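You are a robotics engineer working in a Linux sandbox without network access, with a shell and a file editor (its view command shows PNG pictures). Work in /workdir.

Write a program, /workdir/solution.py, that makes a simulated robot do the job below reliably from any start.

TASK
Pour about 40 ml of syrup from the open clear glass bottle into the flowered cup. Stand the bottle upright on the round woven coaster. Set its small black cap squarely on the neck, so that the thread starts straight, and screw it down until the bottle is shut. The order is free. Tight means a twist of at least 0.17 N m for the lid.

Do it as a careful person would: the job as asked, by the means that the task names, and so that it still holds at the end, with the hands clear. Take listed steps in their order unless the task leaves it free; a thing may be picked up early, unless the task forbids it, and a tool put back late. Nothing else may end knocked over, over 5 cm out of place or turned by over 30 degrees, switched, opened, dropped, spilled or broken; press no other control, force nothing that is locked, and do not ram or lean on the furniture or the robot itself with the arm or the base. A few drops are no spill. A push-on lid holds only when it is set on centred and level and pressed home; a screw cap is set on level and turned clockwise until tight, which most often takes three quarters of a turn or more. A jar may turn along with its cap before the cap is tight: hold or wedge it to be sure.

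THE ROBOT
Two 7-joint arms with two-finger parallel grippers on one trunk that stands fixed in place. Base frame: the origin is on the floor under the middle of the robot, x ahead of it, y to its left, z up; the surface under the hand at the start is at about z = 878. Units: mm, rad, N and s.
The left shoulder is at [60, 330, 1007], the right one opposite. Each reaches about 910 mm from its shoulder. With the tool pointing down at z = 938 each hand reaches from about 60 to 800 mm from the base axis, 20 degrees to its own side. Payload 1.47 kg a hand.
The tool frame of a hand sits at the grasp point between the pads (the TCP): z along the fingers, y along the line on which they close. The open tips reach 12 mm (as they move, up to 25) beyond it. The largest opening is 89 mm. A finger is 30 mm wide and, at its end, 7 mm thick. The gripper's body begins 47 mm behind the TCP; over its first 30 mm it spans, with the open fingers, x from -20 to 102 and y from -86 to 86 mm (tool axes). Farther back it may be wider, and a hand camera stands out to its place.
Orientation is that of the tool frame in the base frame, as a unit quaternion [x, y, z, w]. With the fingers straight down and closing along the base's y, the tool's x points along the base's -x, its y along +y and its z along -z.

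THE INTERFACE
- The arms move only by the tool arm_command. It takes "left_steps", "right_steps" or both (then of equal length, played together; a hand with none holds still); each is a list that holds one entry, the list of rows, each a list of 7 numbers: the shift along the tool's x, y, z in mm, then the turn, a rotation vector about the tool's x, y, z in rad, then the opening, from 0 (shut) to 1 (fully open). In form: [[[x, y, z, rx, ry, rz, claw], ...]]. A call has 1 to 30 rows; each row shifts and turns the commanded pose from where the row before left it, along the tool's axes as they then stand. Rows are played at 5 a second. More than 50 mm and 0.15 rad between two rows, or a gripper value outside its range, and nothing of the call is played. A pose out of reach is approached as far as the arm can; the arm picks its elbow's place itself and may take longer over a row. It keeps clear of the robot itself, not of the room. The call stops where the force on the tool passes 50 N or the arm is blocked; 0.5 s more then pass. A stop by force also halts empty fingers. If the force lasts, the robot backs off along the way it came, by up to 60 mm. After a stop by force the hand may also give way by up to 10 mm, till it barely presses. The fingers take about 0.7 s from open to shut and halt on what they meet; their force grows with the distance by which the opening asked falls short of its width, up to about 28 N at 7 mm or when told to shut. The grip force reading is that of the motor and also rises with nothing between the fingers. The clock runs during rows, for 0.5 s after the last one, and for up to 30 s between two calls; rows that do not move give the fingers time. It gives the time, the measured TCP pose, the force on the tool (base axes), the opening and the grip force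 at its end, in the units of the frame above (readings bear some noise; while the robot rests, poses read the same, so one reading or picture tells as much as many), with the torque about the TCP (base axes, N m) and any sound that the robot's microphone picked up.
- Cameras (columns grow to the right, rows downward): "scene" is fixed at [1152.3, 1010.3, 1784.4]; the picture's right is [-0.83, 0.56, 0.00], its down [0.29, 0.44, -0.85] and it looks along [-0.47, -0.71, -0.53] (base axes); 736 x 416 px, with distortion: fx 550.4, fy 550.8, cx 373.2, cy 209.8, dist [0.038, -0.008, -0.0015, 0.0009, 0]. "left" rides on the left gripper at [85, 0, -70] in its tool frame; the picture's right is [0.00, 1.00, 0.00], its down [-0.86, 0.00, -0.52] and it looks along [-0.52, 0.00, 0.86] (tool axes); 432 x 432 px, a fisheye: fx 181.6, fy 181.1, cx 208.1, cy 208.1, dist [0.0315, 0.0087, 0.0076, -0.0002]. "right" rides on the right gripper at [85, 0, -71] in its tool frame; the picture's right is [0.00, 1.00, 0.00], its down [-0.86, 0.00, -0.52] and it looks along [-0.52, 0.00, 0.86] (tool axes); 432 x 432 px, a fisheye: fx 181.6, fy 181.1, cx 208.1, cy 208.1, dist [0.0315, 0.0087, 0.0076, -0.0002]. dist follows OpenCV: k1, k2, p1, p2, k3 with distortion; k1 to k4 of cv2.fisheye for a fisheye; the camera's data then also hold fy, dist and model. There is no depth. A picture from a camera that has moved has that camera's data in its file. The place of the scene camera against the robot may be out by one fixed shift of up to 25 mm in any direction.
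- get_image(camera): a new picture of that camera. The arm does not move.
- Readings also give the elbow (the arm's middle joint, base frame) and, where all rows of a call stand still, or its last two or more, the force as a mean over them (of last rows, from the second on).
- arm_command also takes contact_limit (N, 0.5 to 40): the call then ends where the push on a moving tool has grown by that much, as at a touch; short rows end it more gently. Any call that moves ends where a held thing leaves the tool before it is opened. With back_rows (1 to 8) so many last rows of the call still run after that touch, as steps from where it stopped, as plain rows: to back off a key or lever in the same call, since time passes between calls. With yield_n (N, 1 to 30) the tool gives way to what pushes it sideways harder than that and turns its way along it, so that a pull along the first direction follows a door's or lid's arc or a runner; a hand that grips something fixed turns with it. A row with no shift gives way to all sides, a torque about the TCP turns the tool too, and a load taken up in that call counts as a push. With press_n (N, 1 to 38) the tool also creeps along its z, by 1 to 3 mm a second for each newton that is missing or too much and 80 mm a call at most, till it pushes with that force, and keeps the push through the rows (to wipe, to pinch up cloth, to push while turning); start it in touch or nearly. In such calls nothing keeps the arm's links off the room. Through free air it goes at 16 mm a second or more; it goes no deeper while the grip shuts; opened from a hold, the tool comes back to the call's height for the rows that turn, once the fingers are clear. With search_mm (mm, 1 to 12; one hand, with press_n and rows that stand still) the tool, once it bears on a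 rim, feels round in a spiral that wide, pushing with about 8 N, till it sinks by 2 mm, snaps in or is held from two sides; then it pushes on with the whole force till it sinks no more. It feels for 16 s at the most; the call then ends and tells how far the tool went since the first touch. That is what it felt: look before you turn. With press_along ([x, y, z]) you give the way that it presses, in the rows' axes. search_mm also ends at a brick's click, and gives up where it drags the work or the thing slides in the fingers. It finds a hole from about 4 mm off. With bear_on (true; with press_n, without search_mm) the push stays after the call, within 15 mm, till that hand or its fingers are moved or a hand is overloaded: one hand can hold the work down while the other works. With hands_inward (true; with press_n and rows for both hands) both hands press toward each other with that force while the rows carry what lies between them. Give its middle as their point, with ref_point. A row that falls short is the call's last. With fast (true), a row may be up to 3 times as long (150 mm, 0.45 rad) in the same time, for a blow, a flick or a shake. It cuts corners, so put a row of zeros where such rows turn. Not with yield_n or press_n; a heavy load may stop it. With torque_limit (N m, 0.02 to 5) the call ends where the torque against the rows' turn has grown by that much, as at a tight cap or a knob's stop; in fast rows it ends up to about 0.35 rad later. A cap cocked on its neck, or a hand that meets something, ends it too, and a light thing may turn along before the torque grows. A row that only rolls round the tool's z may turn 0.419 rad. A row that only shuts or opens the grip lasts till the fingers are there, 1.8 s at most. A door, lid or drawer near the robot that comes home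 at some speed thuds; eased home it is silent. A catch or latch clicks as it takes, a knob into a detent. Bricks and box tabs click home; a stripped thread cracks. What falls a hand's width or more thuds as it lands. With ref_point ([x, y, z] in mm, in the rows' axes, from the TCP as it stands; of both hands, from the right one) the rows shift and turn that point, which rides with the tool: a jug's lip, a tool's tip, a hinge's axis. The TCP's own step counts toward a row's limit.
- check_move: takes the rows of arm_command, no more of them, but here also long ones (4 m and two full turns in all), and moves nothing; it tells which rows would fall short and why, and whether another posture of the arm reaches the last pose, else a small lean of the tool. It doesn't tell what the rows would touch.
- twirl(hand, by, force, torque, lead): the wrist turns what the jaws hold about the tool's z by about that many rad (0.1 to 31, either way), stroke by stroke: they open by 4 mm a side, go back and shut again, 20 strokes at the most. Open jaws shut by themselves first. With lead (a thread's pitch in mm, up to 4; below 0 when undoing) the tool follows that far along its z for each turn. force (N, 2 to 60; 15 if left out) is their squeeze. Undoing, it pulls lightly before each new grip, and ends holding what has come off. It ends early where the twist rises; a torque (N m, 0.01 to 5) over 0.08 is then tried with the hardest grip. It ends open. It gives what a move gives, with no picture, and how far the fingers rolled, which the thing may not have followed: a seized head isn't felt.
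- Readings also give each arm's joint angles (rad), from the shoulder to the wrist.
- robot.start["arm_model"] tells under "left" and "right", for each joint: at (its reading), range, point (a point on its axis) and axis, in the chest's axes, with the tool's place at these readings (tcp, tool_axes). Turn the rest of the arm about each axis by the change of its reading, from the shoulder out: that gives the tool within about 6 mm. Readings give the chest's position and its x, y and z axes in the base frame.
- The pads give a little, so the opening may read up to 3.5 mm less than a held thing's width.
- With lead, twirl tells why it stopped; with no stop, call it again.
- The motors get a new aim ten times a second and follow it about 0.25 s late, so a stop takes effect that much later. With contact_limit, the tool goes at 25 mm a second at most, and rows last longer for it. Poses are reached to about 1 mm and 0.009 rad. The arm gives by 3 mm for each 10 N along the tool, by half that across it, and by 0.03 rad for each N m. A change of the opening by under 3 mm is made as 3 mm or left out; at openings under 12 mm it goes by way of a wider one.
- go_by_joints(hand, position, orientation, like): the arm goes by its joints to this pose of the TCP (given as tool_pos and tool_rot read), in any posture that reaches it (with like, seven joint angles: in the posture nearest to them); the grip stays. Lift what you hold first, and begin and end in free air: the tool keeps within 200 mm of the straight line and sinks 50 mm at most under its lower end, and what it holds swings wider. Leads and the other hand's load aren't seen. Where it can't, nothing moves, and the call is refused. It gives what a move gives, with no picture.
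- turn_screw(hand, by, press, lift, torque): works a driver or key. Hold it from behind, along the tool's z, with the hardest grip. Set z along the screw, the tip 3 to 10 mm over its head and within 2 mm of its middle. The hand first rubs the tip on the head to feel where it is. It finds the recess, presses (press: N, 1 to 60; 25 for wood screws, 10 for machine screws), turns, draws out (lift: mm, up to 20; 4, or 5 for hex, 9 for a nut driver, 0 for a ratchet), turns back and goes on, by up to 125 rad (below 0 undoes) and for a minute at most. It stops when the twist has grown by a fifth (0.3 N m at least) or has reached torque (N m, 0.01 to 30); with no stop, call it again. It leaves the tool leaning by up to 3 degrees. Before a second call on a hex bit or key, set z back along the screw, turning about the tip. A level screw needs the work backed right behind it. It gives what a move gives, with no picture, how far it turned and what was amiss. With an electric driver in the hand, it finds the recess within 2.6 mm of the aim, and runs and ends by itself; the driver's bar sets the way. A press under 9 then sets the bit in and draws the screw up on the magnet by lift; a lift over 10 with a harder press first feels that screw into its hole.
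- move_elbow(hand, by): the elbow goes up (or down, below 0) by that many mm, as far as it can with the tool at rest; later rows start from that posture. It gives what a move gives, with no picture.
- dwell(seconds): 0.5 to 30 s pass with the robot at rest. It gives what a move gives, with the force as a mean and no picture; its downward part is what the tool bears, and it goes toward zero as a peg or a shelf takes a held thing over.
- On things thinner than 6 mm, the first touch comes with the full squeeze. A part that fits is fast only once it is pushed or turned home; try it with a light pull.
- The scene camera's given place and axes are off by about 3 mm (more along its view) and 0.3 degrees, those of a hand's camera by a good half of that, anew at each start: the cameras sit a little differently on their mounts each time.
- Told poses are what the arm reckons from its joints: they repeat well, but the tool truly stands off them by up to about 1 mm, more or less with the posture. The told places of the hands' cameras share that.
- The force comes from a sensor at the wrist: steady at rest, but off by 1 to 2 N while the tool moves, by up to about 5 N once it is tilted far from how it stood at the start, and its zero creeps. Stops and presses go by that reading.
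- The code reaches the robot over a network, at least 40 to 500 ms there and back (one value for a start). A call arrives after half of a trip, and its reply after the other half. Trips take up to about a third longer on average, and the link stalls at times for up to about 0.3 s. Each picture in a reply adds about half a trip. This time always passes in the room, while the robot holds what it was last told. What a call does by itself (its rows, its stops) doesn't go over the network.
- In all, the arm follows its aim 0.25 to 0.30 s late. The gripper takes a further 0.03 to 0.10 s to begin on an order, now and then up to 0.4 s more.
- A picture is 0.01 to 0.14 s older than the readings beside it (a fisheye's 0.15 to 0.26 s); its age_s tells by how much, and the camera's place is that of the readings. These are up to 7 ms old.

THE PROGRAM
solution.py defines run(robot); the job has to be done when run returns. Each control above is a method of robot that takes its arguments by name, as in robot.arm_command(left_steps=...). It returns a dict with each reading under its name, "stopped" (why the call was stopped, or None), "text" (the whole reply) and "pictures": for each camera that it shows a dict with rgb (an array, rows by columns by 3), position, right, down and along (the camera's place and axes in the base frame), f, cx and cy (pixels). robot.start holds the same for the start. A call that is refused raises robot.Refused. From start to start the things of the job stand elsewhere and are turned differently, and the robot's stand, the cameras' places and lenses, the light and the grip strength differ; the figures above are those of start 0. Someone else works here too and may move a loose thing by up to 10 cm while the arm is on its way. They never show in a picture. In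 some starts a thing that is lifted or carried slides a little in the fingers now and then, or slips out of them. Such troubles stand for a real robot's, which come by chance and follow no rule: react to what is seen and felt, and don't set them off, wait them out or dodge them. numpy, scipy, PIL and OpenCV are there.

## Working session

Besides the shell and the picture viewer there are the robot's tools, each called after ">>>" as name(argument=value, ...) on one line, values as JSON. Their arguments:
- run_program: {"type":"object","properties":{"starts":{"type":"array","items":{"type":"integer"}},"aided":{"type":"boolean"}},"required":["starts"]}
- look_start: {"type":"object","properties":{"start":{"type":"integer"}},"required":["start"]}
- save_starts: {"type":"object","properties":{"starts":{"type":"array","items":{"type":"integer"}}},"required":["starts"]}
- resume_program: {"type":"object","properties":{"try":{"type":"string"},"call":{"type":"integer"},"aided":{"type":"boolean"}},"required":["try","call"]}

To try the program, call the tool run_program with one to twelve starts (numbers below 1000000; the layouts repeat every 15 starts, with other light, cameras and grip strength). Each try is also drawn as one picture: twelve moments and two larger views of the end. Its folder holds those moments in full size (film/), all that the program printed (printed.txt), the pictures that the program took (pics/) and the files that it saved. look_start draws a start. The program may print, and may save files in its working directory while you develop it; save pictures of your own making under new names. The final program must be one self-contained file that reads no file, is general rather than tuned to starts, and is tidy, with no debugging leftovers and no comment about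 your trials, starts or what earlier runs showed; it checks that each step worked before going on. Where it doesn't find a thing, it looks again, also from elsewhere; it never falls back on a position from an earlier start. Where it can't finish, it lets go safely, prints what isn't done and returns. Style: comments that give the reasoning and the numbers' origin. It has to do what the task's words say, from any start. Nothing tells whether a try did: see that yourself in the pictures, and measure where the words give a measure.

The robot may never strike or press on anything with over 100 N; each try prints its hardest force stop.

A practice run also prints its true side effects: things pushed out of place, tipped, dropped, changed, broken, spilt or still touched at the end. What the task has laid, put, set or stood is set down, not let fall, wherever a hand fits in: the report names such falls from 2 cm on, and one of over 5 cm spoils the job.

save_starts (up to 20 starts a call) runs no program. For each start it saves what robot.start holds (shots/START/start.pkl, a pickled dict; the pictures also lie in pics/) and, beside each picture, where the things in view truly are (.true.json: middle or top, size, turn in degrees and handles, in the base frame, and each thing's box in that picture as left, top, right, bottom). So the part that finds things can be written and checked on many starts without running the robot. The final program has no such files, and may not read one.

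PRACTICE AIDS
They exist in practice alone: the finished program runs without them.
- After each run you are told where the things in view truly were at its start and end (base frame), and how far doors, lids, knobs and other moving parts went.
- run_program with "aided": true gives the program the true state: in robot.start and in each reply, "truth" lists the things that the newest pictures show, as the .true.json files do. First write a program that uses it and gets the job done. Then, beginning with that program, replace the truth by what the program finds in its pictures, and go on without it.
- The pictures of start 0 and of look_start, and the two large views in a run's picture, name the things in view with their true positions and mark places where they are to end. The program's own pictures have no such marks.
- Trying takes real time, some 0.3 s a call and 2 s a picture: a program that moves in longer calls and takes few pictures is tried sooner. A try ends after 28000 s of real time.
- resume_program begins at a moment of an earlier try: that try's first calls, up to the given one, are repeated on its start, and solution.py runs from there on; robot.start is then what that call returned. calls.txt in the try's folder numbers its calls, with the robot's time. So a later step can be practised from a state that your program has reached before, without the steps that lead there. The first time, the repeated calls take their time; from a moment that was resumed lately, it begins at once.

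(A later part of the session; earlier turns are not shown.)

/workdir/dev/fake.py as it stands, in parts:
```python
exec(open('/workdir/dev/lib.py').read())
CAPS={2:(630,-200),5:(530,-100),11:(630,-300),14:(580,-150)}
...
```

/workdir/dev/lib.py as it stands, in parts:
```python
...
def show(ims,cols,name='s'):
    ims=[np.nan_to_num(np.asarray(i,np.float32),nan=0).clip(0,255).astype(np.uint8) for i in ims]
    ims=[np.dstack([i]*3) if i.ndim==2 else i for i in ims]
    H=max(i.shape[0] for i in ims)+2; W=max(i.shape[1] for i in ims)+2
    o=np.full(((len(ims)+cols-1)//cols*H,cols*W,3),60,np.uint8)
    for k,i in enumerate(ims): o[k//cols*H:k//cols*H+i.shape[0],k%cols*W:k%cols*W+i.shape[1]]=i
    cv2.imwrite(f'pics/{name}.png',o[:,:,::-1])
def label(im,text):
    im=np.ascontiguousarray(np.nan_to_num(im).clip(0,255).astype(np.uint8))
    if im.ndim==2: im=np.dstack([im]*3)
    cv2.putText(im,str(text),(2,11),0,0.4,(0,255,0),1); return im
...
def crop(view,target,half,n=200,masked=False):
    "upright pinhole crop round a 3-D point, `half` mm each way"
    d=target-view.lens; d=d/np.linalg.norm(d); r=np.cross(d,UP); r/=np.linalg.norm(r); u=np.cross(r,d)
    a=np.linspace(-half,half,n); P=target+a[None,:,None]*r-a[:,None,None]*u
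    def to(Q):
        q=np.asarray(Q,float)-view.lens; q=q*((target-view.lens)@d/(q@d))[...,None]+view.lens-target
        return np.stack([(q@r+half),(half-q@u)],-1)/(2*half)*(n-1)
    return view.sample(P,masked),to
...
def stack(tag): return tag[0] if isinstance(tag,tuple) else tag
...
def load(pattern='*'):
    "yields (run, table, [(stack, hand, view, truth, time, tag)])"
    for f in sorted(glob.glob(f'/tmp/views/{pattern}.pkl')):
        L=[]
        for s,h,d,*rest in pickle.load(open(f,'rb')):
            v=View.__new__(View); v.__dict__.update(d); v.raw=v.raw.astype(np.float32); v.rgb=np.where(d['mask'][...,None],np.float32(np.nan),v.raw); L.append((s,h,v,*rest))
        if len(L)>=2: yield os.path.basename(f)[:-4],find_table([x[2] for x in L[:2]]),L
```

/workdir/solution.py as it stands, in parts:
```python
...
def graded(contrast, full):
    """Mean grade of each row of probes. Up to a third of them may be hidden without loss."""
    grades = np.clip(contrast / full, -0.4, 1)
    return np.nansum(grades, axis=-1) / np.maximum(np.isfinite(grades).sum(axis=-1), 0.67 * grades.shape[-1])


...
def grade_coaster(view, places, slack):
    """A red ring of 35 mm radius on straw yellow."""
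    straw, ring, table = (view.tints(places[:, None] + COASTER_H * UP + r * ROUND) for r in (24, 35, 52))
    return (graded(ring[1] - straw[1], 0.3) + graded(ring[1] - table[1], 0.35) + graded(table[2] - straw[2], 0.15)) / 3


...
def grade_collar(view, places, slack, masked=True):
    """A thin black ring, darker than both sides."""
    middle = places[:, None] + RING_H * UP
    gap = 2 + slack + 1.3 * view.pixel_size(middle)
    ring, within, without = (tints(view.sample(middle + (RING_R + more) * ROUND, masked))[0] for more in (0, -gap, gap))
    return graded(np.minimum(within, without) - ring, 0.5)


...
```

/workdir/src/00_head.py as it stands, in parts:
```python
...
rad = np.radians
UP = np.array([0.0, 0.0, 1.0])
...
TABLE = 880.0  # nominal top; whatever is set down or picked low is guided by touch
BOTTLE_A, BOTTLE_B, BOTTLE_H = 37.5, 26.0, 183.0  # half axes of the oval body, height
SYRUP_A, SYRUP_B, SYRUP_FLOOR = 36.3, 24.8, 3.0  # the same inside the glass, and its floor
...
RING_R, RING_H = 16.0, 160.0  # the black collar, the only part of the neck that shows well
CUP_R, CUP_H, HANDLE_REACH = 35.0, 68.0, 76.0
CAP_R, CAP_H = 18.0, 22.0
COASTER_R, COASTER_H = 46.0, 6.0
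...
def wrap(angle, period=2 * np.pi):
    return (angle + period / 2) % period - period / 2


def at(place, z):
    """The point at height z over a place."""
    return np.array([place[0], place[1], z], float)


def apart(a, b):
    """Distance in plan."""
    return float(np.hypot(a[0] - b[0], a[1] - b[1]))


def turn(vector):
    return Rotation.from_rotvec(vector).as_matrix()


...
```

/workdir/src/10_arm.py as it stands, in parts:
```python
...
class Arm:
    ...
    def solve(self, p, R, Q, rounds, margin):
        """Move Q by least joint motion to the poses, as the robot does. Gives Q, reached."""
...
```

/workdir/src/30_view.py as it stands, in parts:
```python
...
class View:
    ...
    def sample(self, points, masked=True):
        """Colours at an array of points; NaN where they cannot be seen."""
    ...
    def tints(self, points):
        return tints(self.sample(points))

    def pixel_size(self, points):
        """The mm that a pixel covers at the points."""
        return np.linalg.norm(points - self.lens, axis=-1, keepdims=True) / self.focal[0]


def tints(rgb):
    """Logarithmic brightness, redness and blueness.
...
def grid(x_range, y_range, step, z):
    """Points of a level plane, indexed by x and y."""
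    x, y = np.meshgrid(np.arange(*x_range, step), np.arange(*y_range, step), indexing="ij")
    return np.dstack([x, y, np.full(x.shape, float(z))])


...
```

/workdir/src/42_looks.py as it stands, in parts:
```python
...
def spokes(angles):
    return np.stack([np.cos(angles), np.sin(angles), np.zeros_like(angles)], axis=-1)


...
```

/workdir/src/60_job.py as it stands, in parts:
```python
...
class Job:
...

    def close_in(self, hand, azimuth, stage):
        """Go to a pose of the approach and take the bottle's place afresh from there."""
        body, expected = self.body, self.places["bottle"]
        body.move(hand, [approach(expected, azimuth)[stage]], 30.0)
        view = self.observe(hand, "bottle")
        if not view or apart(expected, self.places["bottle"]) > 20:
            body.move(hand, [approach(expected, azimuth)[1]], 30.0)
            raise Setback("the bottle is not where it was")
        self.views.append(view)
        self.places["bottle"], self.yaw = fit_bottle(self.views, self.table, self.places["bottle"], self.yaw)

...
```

View /workdir/pics/s.png

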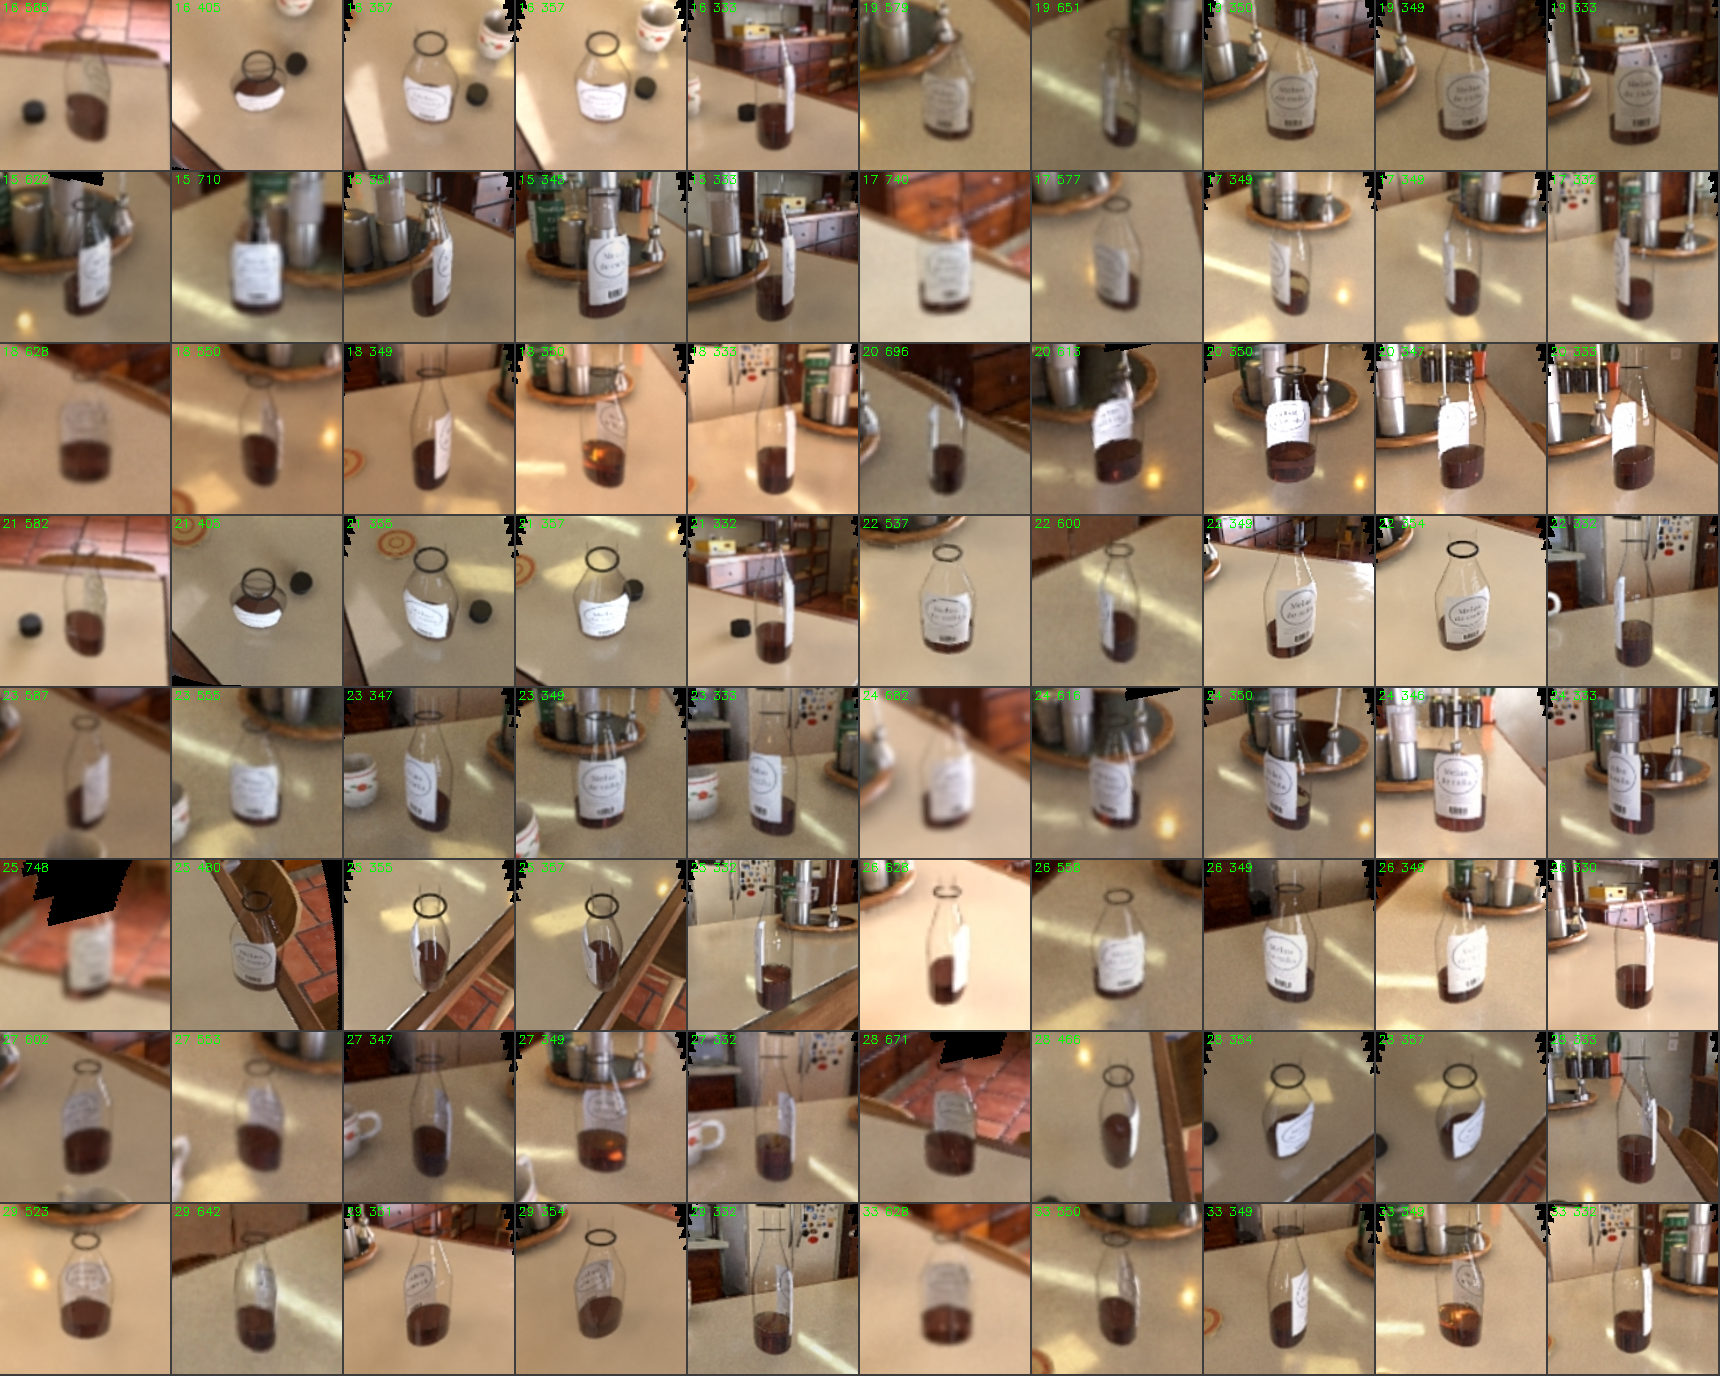

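```bash
cd /workdir && cat > /tmp/a.py <<'E'
exec(open('/workdir/dev/lib.py').read())
ims=[];acc=[]
t=rad(np.arange(0,360,.5)); z=np.arange(130,-10,-.5)
for run,table,L in load('0[12]*'):
    for k,(s,h,v,T,tt,tag) in enumerate(L):
        if 'close_in' in s or 'inspect' in s:
            f=at(T['bottle']['centre'],TABLE); yaw=rad(T['bottle']['yaw']); R=turn(UP*yaw)
            ring=(spokes(t)*[BOTTLE_A,BOTTLE_B,0])@R.T; nrm=(spokes(t)/[BOTTLE_A,BOTTLE_B,1])@R.T; nrm/=np.linalg.norm(nrm,axis=1,keepdims=True)
            P=f+ring[None]+z[:,None,None]*UP; d=v.lens-P; d/=np.linalg.norm(d,axis=2,keepdims=True)
            c=v.sample(P); c[(d*nrm).sum(2)<0.45]=np.nan
            acc.append(c)
m=np.nanmedian(np.array(acc[::2]),axis=0)
m=cv2.resize(np.nan_to_num(m),None,fx=2,fy=2)
for a in range(0,360,30): m[:,a*4,1]=255; cv2.putText(m,str(a),(a*4+2,12),0,.4,(0,255,0))
for zz in range(0,130,10): m[(130-zz)*4,::3,1]=255; cv2.putText(m,str(zz),(2,(130-zz)*4),0,.4,(0,255,0))
show([m],1)
E
python3 /tmp/a.py 2>/dev/null
```

```text
(no output)
```

View /workdir/pics/s.png

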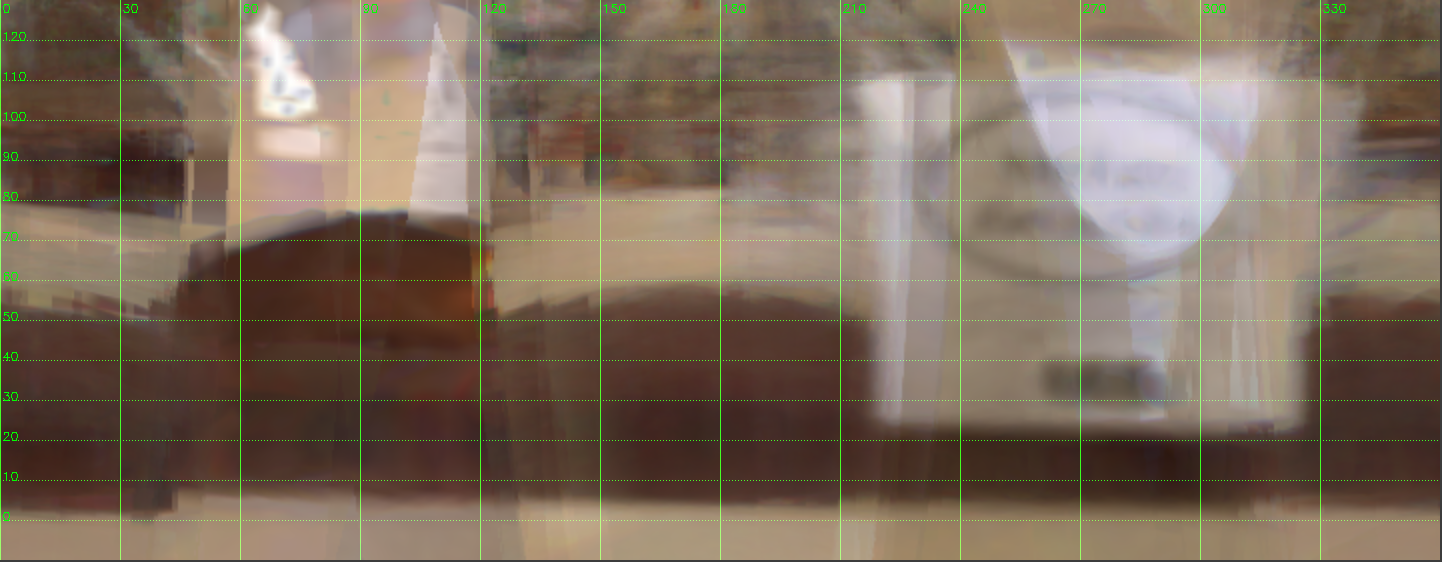

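```bash
cd /workdir && cat > /tmp/a.py <<'E'
exec(open('/workdir/dev/lib.py').read())
ims=[]
for run,table,L in load('0[12][018]_*'):
    if run<'018': continue
    row=[x for x in L if x[0]=='survey'][:2]+[x for x in L if x[0]=='pour>look>observe'][:2]+[x for x in L if 'pulse>observe' in x[0]][-1:]
    for (s,h,v,T,t,tag) in row:
        f=at(T['cup']['centre'],TABLE)
        im,to=crop(v,f+40*UP,85,170,True)
        ims.append(label(im,f'{run[9:]} {np.linalg.norm(v.lens-f):.0f}'))
show(ims,10)
E
python3 /tmp/a.py
```

```text
(no output)
```

View /workdir/pics/s.png

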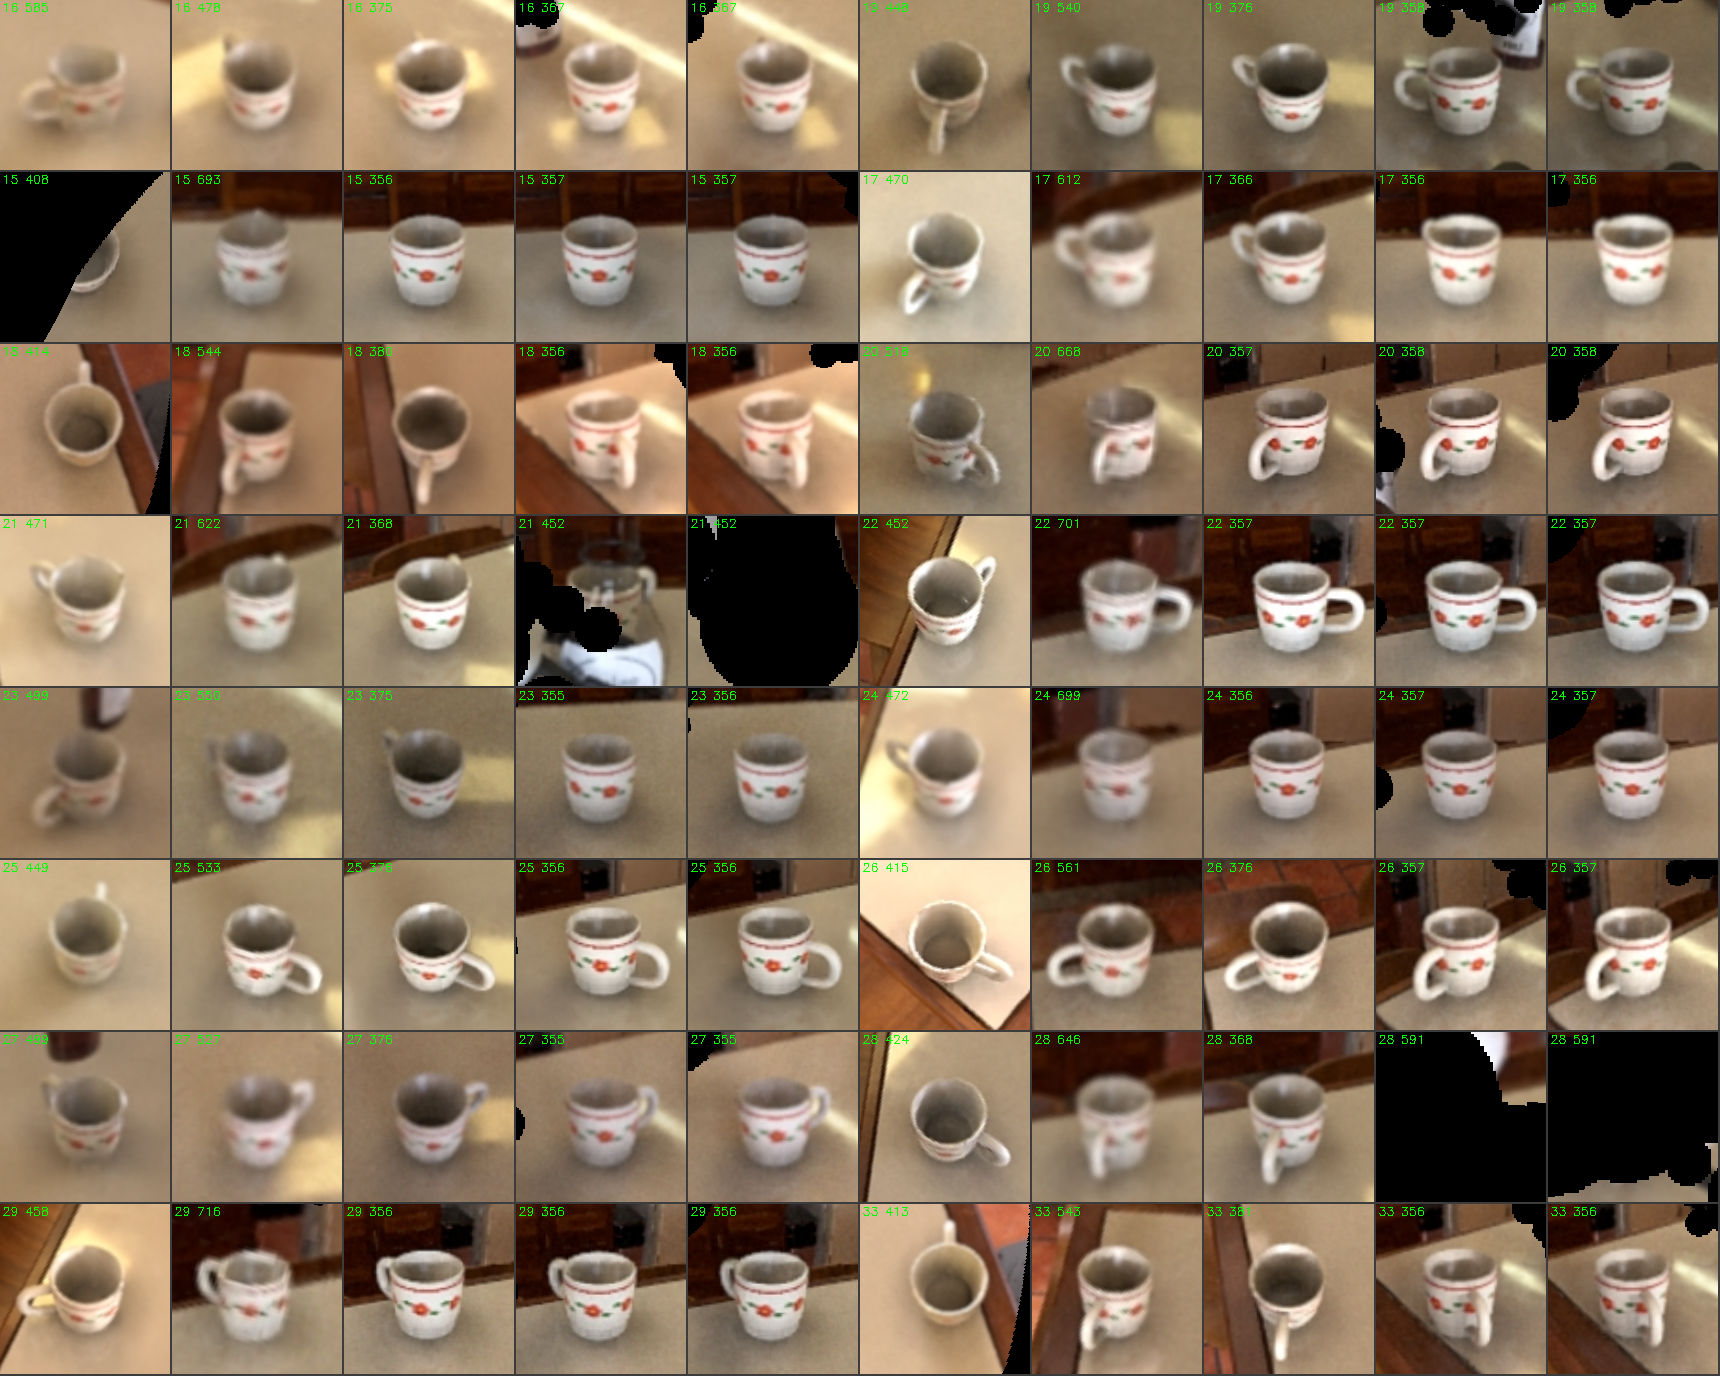

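```bash
cd /workdir && cp -r src /tmp/src_before_vision && cat > src/42_looks.py <<'E'


# A thing is found by making guesses and grading how well the picture has the edges and
# colours that it would then show. A guess is (x, y, z, yaw, depth of syrup). Grades run
# from about 0 to 1, and `slack` is how many mm a guess may be off.

def graded(contrast, typical):
    """Mean grade of each row of probes. Up to a third of them may be hidden without loss."""
    grades = np.maximum(np.tanh(contrast / typical), -0.4)
    return np.nansum(grades, axis=-1) / np.maximum(np.isfinite(grades).sum(axis=-1), 0.67 * grades.shape[-1])


def spokes(angles):
    return np.stack([np.cos(angles), np.sin(angles), np.zeros_like(angles)], axis=-1)


ROUND = spokes(rad(np.arange(0, 360, 15)))


def turned(guesses, axes):
    """Axes (as rows) turned by the yaw of each guess."""
    return axes @ turn(-guesses[:, 3:4] * UP)


def outline(view, base, axes, flare=1.0):
    """The outline of cylinders with two half axes and a length (rows of `axes`), seen from above.

    Its 30 pieces run round the foot (12), up (3), round the top (12) and down (3)."""
    lens = np.linalg.solve(np.swapaxes(axes, -1, -2), (view.lens - base)[..., None])
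    toward, half = np.arctan2(lens[:, 1], lens[:, 0]), np.arccos(1 / np.hypot(lens[:, 0], lens[:, 1]).clip(1))
    fan, thirds = np.linspace(-1, 1, 13), np.array([[1.0], [2.0], [3.0]]) / 3
    foot, top = spokes(toward + half * fan), flare * spokes(toward + np.pi + (np.pi - half) * fan) + UP
    up, down = (a[:, -1:] + thirds * (b[:, :1] - a[:, -1:]) for a, b in ((foot, top), (top, foot)))
    return base[:, None] + np.hstack([foot, up, top[:, 1:], down]) @ axes


def across(view, line, slack):
    """Tints just left of each piece of a line, less those just right of it."""
    points = (line[:, 1:] + line[:, :-1]) / 2
    step = np.cross(np.diff(line, axis=1), points - view.lens)
    step *= (slack + 1.2 * view.pixel_size(points)) / (np.linalg.norm(step, axis=2, keepdims=True) + 1e-9)
    return view.tints(points + step) - view.tints(points - step)


def grade_cap(view, guesses, slack):
    """Black against the table all round, and not red like syrup or wood."""
    bright, red, _ = across(view, outline(view, guesses[:, :3], np.diag([CAP_R, CAP_R, CAP_H])), slack)
    return graded(-bright - 2 * np.maximum(red, 0), 0.5)


def grade_coaster(view, guesses, slack):
    """A red ring of 35 mm radius on straw yellow."""
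    straw, ring, table = (view.tints(guesses[:, None, :3] + COASTER_H * UP + r * ROUND) for r in (24, 35, 52))
    return (graded(ring[1] - straw[1], 0.25) + graded(ring[1] - table[1], 0.3) + graded(table[2] - straw[2], 0.12)) / 3


def cup_features(view, guesses, slack):
    places = guesses[:, :3]
    to_lens = view.lens - places
    front = spokes(np.arctan2(to_lens[:, 1:2], to_lens[:, :1]) + np.linspace(-1.2, 1.2, 15))
    foot, flowers, band, line, top = (view.tints(places[:, None] + h * UP + np.interp(h, (0, CUP_H), (28, CUP_R)) * front)
                                      for h in (15, 36, 50, 59, 66))
    rim = places[:, None] + CUP_H * UP + (CUP_R - 3) * spokes(np.arctan2(to_lens[:, 1:2], to_lens[:, :1]) + rad(np.arange(-90, 271, 15)))
    mouth = across(view, rim, slack)
    body = across(view, outline(view, places, np.diag([28, 28, CUP_H]), CUP_R / 28), slack)
    hollow = view.tints(places[:, None] + CUP_H * UP + 0.55 * CUP_R * front)
    return np.array([graded(-mouth[0][:, :12], 0.25), graded(-mouth[0][:, 12:], 0.15),
                     graded(np.maximum(flowers[1] - np.maximum(foot[1], band[1]), 0), 0.15) * 2.5,
                     graded(line[1] - np.maximum(band[1], top[1]), 0.04),
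                     graded(body[0], 0.2), graded(body[2], 0.04),
                     graded(np.minimum(band[0], foot[0]) - hollow[0], 0.4),
                     graded(band[2] - view.tints(places[:, None] + 45 * front)[2], 0.1)])


def grade_cup(view, guesses, slack):
    return np.array([0.25, 0.1, 0.15, 0.1, 0.15, 0.05, 0.1, 0.1]) @ np.minimum(cup_features(view, guesses, slack), 1)


def grade_collar(view, guesses, slack, masked=True):
    """A thin black ring, darker than both sides."""
    middle = guesses[:, None, :3] + RING_H * UP
    gap = 2 + slack + 1.3 * view.pixel_size(middle)
    ring, within, without = (tints(view.sample(middle + (RING_R + more) * ROUND, masked))[0] for more in (0, -gap, gap))
    return graded(np.minimum(within, without) - ring, 0.5)


# The label's border: 54 degrees each way round one broad face, from 23 to 112 mm high.
LABEL = np.array([(BOTTLE_A * np.sin(a), -BOTTLE_B * np.cos(a), h) for a, h in
                  [(a, 23) for a in rad(np.arange(-54, 54, 18))] + [(rad(54), h) for h in np.arange(23, 112, 14.9)]
                  + [(a, 112) for a in rad(np.arange(54, -54, -18))] + [(rad(-54), h) for h in np.arange(112, 22, -14.8)]])


def bottle_features(view, guesses, slack):
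    places = guesses[:, :3]
    axes = turned(guesses, np.diag([SYRUP_A, SYRUP_B, 0]))
    axes[:, 2, 2] = guesses[:, 4]
    dark = -across(view, outline(view, places + SYRUP_FLOOR * UP, axes), slack)[0]
    border = places[:, None] + turned(guesses, LABEL)
    outward = turned(guesses, (LABEL[1:] + LABEL[:-1]) * [BOTTLE_A ** -2, BOTTLE_B ** -2, 0])
    bright, red, blue = across(view, border, slack) * np.sign(np.sum(outward * (view.lens - border[:, 1:]), axis=2))
    return np.array([graded(dark[:, :12], 0.6), graded(dark[:, 15:27], 0.6), graded(dark[:, [12, 13, 14, 27, 28, 29]], 0.6),
                     graded(blue - red + 0.3 * bright, 0.25), grade_collar(view, guesses, slack)])


def grade_bottle(view, guesses, slack):
    return np.array([0.35, 0.15, 0.1, 0.3, 0.1]) @ bottle_features(view, guesses, slack)


def climb(grade, guesses, steps):
    """Improve each guess in ever finer steps; gives the best one and its grade."""
    moves = np.array(list(product(*[(0, -step, step) if step else (0,) for step in steps])))
    for scale in np.repeat([1, 1 / 2, 1 / 4, 1 / 8, 1 / 16], 3):
        tried = guesses[:, None] + scale * moves
        tried[..., 4] = tried[..., 4].clip(8, 50)
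        grades = grade(tried.reshape(-1, 5), max(scale - 0.25, 0) * steps[0] / 2).reshape(len(guesses), -1)
        guesses = tried[np.arange(len(guesses)), grades.argmax(axis=1)]
    return guesses[grades.max(axis=1).argmax()], grades.max()


Looks = namedtuple("Looks", "grade yaws steps enough")
LOOKS = {"cap": Looks(grade_cap, 1, (4, 4, 0, 0, 0), 0.7),
         "coaster": Looks(grade_coaster, 1, (4, 4, 0, 0, 0), 0.5),
         "cup": Looks(grade_cup, 1, (4, 4, 0, 0, 0), 0.4),
         "bottle": Looks(grade_bottle, 6, (4, 4, 0, 0.3, 6), 0.4)}


def guesses_at(places, yaws):
    places = np.reshape(places, (-1, 3))
    return np.column_stack([np.repeat(places, len(yaws), axis=0), np.tile(yaws, len(places)),
                            np.full(len(places) * len(yaws), 28.0)])


def search(views, table, name, places):
    """The best guess for a thing among a grid of places, and its grade in the picture that shows it best."""
    looks = LOOKS[name]

    def grade(guesses, slack):
        return np.max([looks.grade(view, guesses, slack) for view in views], axis=0) * (table.margin(guesses) > 10)

    guesses = guesses_at(places, np.arange(looks.yaws) * 2 * np.pi / looks.yaws)
    grades = np.concatenate([grade(part, 3.0) for part in np.array_split(guesses, 1 + len(guesses) // 4000)])
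    grades = grades.reshape(*places.shape[:2], -1)
    peaks = np.flatnonzero(grades == ndimage.maximum_filter(grades, (5, 5, 1)))
    return climb(grade, guesses[peaks[np.argsort(-grades.flat[peaks])[:4 + looks.yaws]]], looks.steps)
E
cat > dev/v2.py <<'E'
"v2.py NAME [pattern]: global search in the survey views; best and best away from the truth"
exec(open('/workdir/dev/lib.py').read())
name=sys.argv[1]
class Off:
    def __init__(s,t,p): s.t,s.p=t,p
    def margin(s,g): return np.where(np.hypot(*(g[...,:2]-s.p[:2]).T)>45,s.t.margin(g),-1)
for run,table,L in load(sys.argv[2] if len(sys.argv)>2 else '0[12][018]_*'):
    V=[x[2] for x in L[:2]]; T=L[1][3]; t=at(T[name]['centre'],TABLE)
    P=grid((table.near,table.near+760),(table.right,table.left),7,TABLE)
    t0=time.time(); g,s=search(V,table,name,P); dt=time.time()-t0
    g2,s2=search(V,Off(table,t),name,P)
    print(run,f"{dt:.1f}s err {apart(g,t):.1f} yaw {np.degrees(wrap(g[3]-rad(T[name]['yaw']))):.0f} depth {g[4]:.0f} grade {s:.2f} false {s2:.2f}",min((round(apart(g2,T[k]['centre'])),k) for k in T),g2[:2].round(),[round(float(LOOKS[name].grade(v,g[None],0)[0]),2) for v in V])
E
python3 dev/v2.py bottle > /tmp/o1 & python3 dev/v2.py cup; python3 dev/v2.py cap;  wait; cat /tmp/o1
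```

```text
010_start1 0.5s err 3.0 yaw -57 depth 28 grade 0.64 false 0.40 (274, 'cup') [ 854. -327.] [0.39, 0.64]
010_start13 0.5s err 3.7 yaw 121 depth 28 grade 0.56 false 0.42 (174, 'bottle') [ 847. -294.] [0.43, 0.56]
018_start16 0.4s err 2.2 yaw -57 depth 28 grade 0.59 false 0.38 (15, 'bottle') [ 509. -178.] [0.36, 0.59]
018_start19 0.5s err 5.1 yaw -125 depth 28 grade 0.70 false 0.44 (180, 'bottle') [1006.   46.] [0.44, 0.7]
020_start15 0.5s err 4.5 yaw -83 depth 28 grade 0.72 false 0.48 (293, 'cup') [715. 466.] [0.38, 0.72]
020_start17 0.4s err 3.2 yaw -126 depth 28 grade 0.64 false 0.38 (97, 'bottle') [ 790. -152.] [0.45, 0.64]
020_start18 0.5s err 6.3 yaw 109 depth 28 grade 0.65 false 0.42 (73, 'bottle') [736. -48.] [0.36, 0.65]
020_start20 0.5s err 8.1 yaw 148 depth 28 grade 0.68 false 0.53 (178, 'coaster') [396. 342.] [0.68, 0.25]
021_start21 0.5s err 4.2 yaw -41 depth 28 grade 0.73 false 0.47 (217, 'cup') [484. 262.] [0.49, 0.73]
021_start22 0.5s err 3.5 yaw 28 depth 28 grade 0.67 false 0.55 (228, 'cup') [413. 306.] [0.47, 0.67]
021_start23 0.5s err 2.1 yaw -99 depth 28 grade 0.70 false 0.39 (389, 'coaster') [347. 334.] [0.49, 0.7]
021_start24 0.5s err 4.8 yaw -70 depth 28 grade 0.65 false 0.38 (78, 'bottle') [958. -65.] [0.42, 0.65]
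021_start25 0.5s err 6.7 yaw 60 depth 28 grade 0.73 false 0.46 (202, 'cup') [480. 262.] [0.5, 0.73]
021_start26 0.5s err 5.6 yaw 166 depth 28 grade 0.72 false 0.42 (67, 'cup') [451. 159.] [0.33, 0.72]
021_start27 0.4s err 3.9 yaw 0 depth 28 grade 0.63 false 0.55 (343, 'cup') [450. 304.] [0.35, 0.63]
021_start28 0.4s err 8.1 yaw 121 depth 28 grade 0.63 false 0.47 (120, 'cup') [482. 308.] [0.63, 0.54]
021_start29 0.4s err 3.4 yaw -123 depth 28 grade 0.70 false 0.41 (45, 'bottle') [723. 156.] [0.7, 0.62]
021_start33 0.4s err 2.0 yaw 109 depth 28 grade 0.71 false 0.42 (76, 'bottle') [733. -46.] [0.37, 0.71]
010_start1 0.2s err 4.7 yaw 90 depth 28 grade 0.95 false 0.46 (34, 'cup') [701. -99.] [0.95, 0.33]
010_start13 0.2s err 5.1 yaw 90 depth 28 grade 0.93 false 0.41 (18, 'cup') [598. 261.] [0.93, 0.44]
018_start16 0.2s err 3.3 yaw 90 depth 28 grade 0.87 false 0.43 (33, 'cup') [ 703. -104.] [0.87, 0.54]
018_start19 0.2s err 2.9 yaw 90 depth 28 grade 0.89 false 0.62 (23, 'bottle') [825.  70.] [0.89, 0.56]
020_start15 0.2s err 4.7 yaw 90 depth 28 grade 0.95 false 0.46 (7, 'cup') [463. 328.] [0.95, 0.92]
020_start17 0.2s err 1.9 yaw 90 depth 28 grade 0.92 false 0.44 (70, 'cup') [711. 222.] [0.92, 0.76]
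020_start18 0.2s err 0.6 yaw 90 depth 28 grade 0.85 false 0.63 (47, 'cup') [404. 177.] [0.85, 0.69]
020_start20 0.2s err 7.3 yaw 90 depth 28 grade 0.94 false 0.62 (26, 'bottle') [865. -99.] [0.94, 0.23]
021_start21 0.2s err 2.8 yaw 90 depth 28 grade 0.91 false 0.48 (77, 'cup') [736. 229.] [0.88, 0.91]
021_start22 0.2s err 5.0 yaw 90 depth 28 grade 0.97 false 0.52 (21, 'bottle') [753.  56.] [0.97, 0.64]
021_start23 0.2s err 3.0 yaw 90 depth 28 grade 0.88 false 0.39 (54, 'cup') [707. 102.] [0.8, 0.88]
021_start24 0.2s err 2.3 yaw 90 depth 28 grade 0.92 false 0.41 (38, 'cup') [724. 297.] [0.81, 0.92]
021_start25 0.2s err 1.5 yaw 90 depth 28 grade 0.94 false 0.53 (45, 'cup') [590. 130.] [0.8, 0.94]
021_start26 0.2s err 3.0 yaw 90 depth 28 grade 0.93 false 0.53 (15, 'bottle') [791. -74.] [0.89, 0.93]
021_start27 0.2s err 4.9 yaw 90 depth 28 grade 0.93 false 0.40 (37, 'cup') [680.   1.] [0.93, 0.46]
021_start28 0.2s err 7.0 yaw 90 depth 28 grade 0.96 false 0.43 (19, 'bottle') [ 662. -246.] [0.96, 0.57]
021_start29 0.1s err 1.2 yaw 90 depth 28 grade 0.93 false 0.50 (30, 'cup') [676. 336.] [0.93, 0.59]
021_start33 0.1s err 0.4 yaw 90 depth 28 grade 0.92 false 0.59 (50, 'cup') [403. 180.] [0.77, 0.92]
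010_start1 2.8s err 2.8 yaw -4 depth 34 grade 0.68 false 0.41 (42, 'cup') [ 713. -106.] [0.68, 0.02]
010_start13 2.9s err 4.5 yaw -3 depth 29 grade 0.72 false 0.41 (16, 'cup') [600. 246.] [0.72, 0.31]
018_start16 2.7s err 4.1 yaw -1 depth 36 grade 0.57 false 0.36 (43, 'cup') [ 714. -104.] [0.57, 0.09]
018_start19 2.9s err 6.1 yaw 2 depth 34 grade 0.55 false 0.46 (55, 'cup') [614. 142.] [0.55, 0.23]
020_start15 2.5s err 5.7 yaw 0 depth 8 grade 0.64 false 0.35 (74, 'bottle') [971.  95.] [0.41, 0.64]
020_start17 2.5s err 0.0 yaw 3 depth 8 grade 0.64 false 0.44 (38, 'cup') [712. 148.] [0.64, 0.48]
020_start18 2.5s err 4.1 yaw -9 depth 37 grade 0.59 false 0.50 (55, 'cup') [404. 186.] [0.51, 0.59]
020_start20 2.4s err 5.2 yaw -1 depth 38 grade 0.73 false 0.51 (48, 'bottle') [ 933. -104.] [0.27, 0.73]
021_start21 2.3s err 6.8 yaw 1 depth 30 grade 0.63 false 0.43 (83, 'cup') [727. 243.] [0.63, 0.04]
021_start22 2.4s err 4.4 yaw 2 depth 43 grade 0.67 false 0.54 (27, 'cup') [668. 307.] [0.67, 0.4]
021_start23 2.4s err 3.1 yaw 9 depth 8 grade 0.56 false 0.37 (62, 'cup') [722. 103.] [0.29, 0.56]
021_start24 2.4s err 2.0 yaw 6 depth 8 grade 0.63 false 0.42 (41, 'cup') [731. 282.] [0.47, 0.63]
021_start25 2.4s err 9.6 yaw -8 depth 8 grade 0.64 false 0.48 (52, 'cup') [603. 132.] [0.64, 0.15]
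021_start26 2.5s err 4.8 yaw -9 depth 8 grade 0.63 false 0.43 (13, 'cup') [528. 141.] [0.47, 0.63]
021_start27 2.4s err 5.0 yaw 3 depth 40 grade 0.63 false 0.38 (48, 'cup') [694.   0.] [0.63, 0.37]
021_start28 2.4s err 7.3 yaw 2 depth 39 grade 0.70 false 0.48 (53, 'bottle') [ 695. -295.] [0.7, 0.28]
021_start29 2.6s err 5.1 yaw -5 depth 30 grade 0.68 false 0.51 (33, 'cup') [686. 322.] [0.41, 0.68]
021_start33 2.6s err 1.5 yaw -9 depth 32 grade 0.65 false 0.51 (57, 'cup') [399. 187.] [0.54, 0.65]
```

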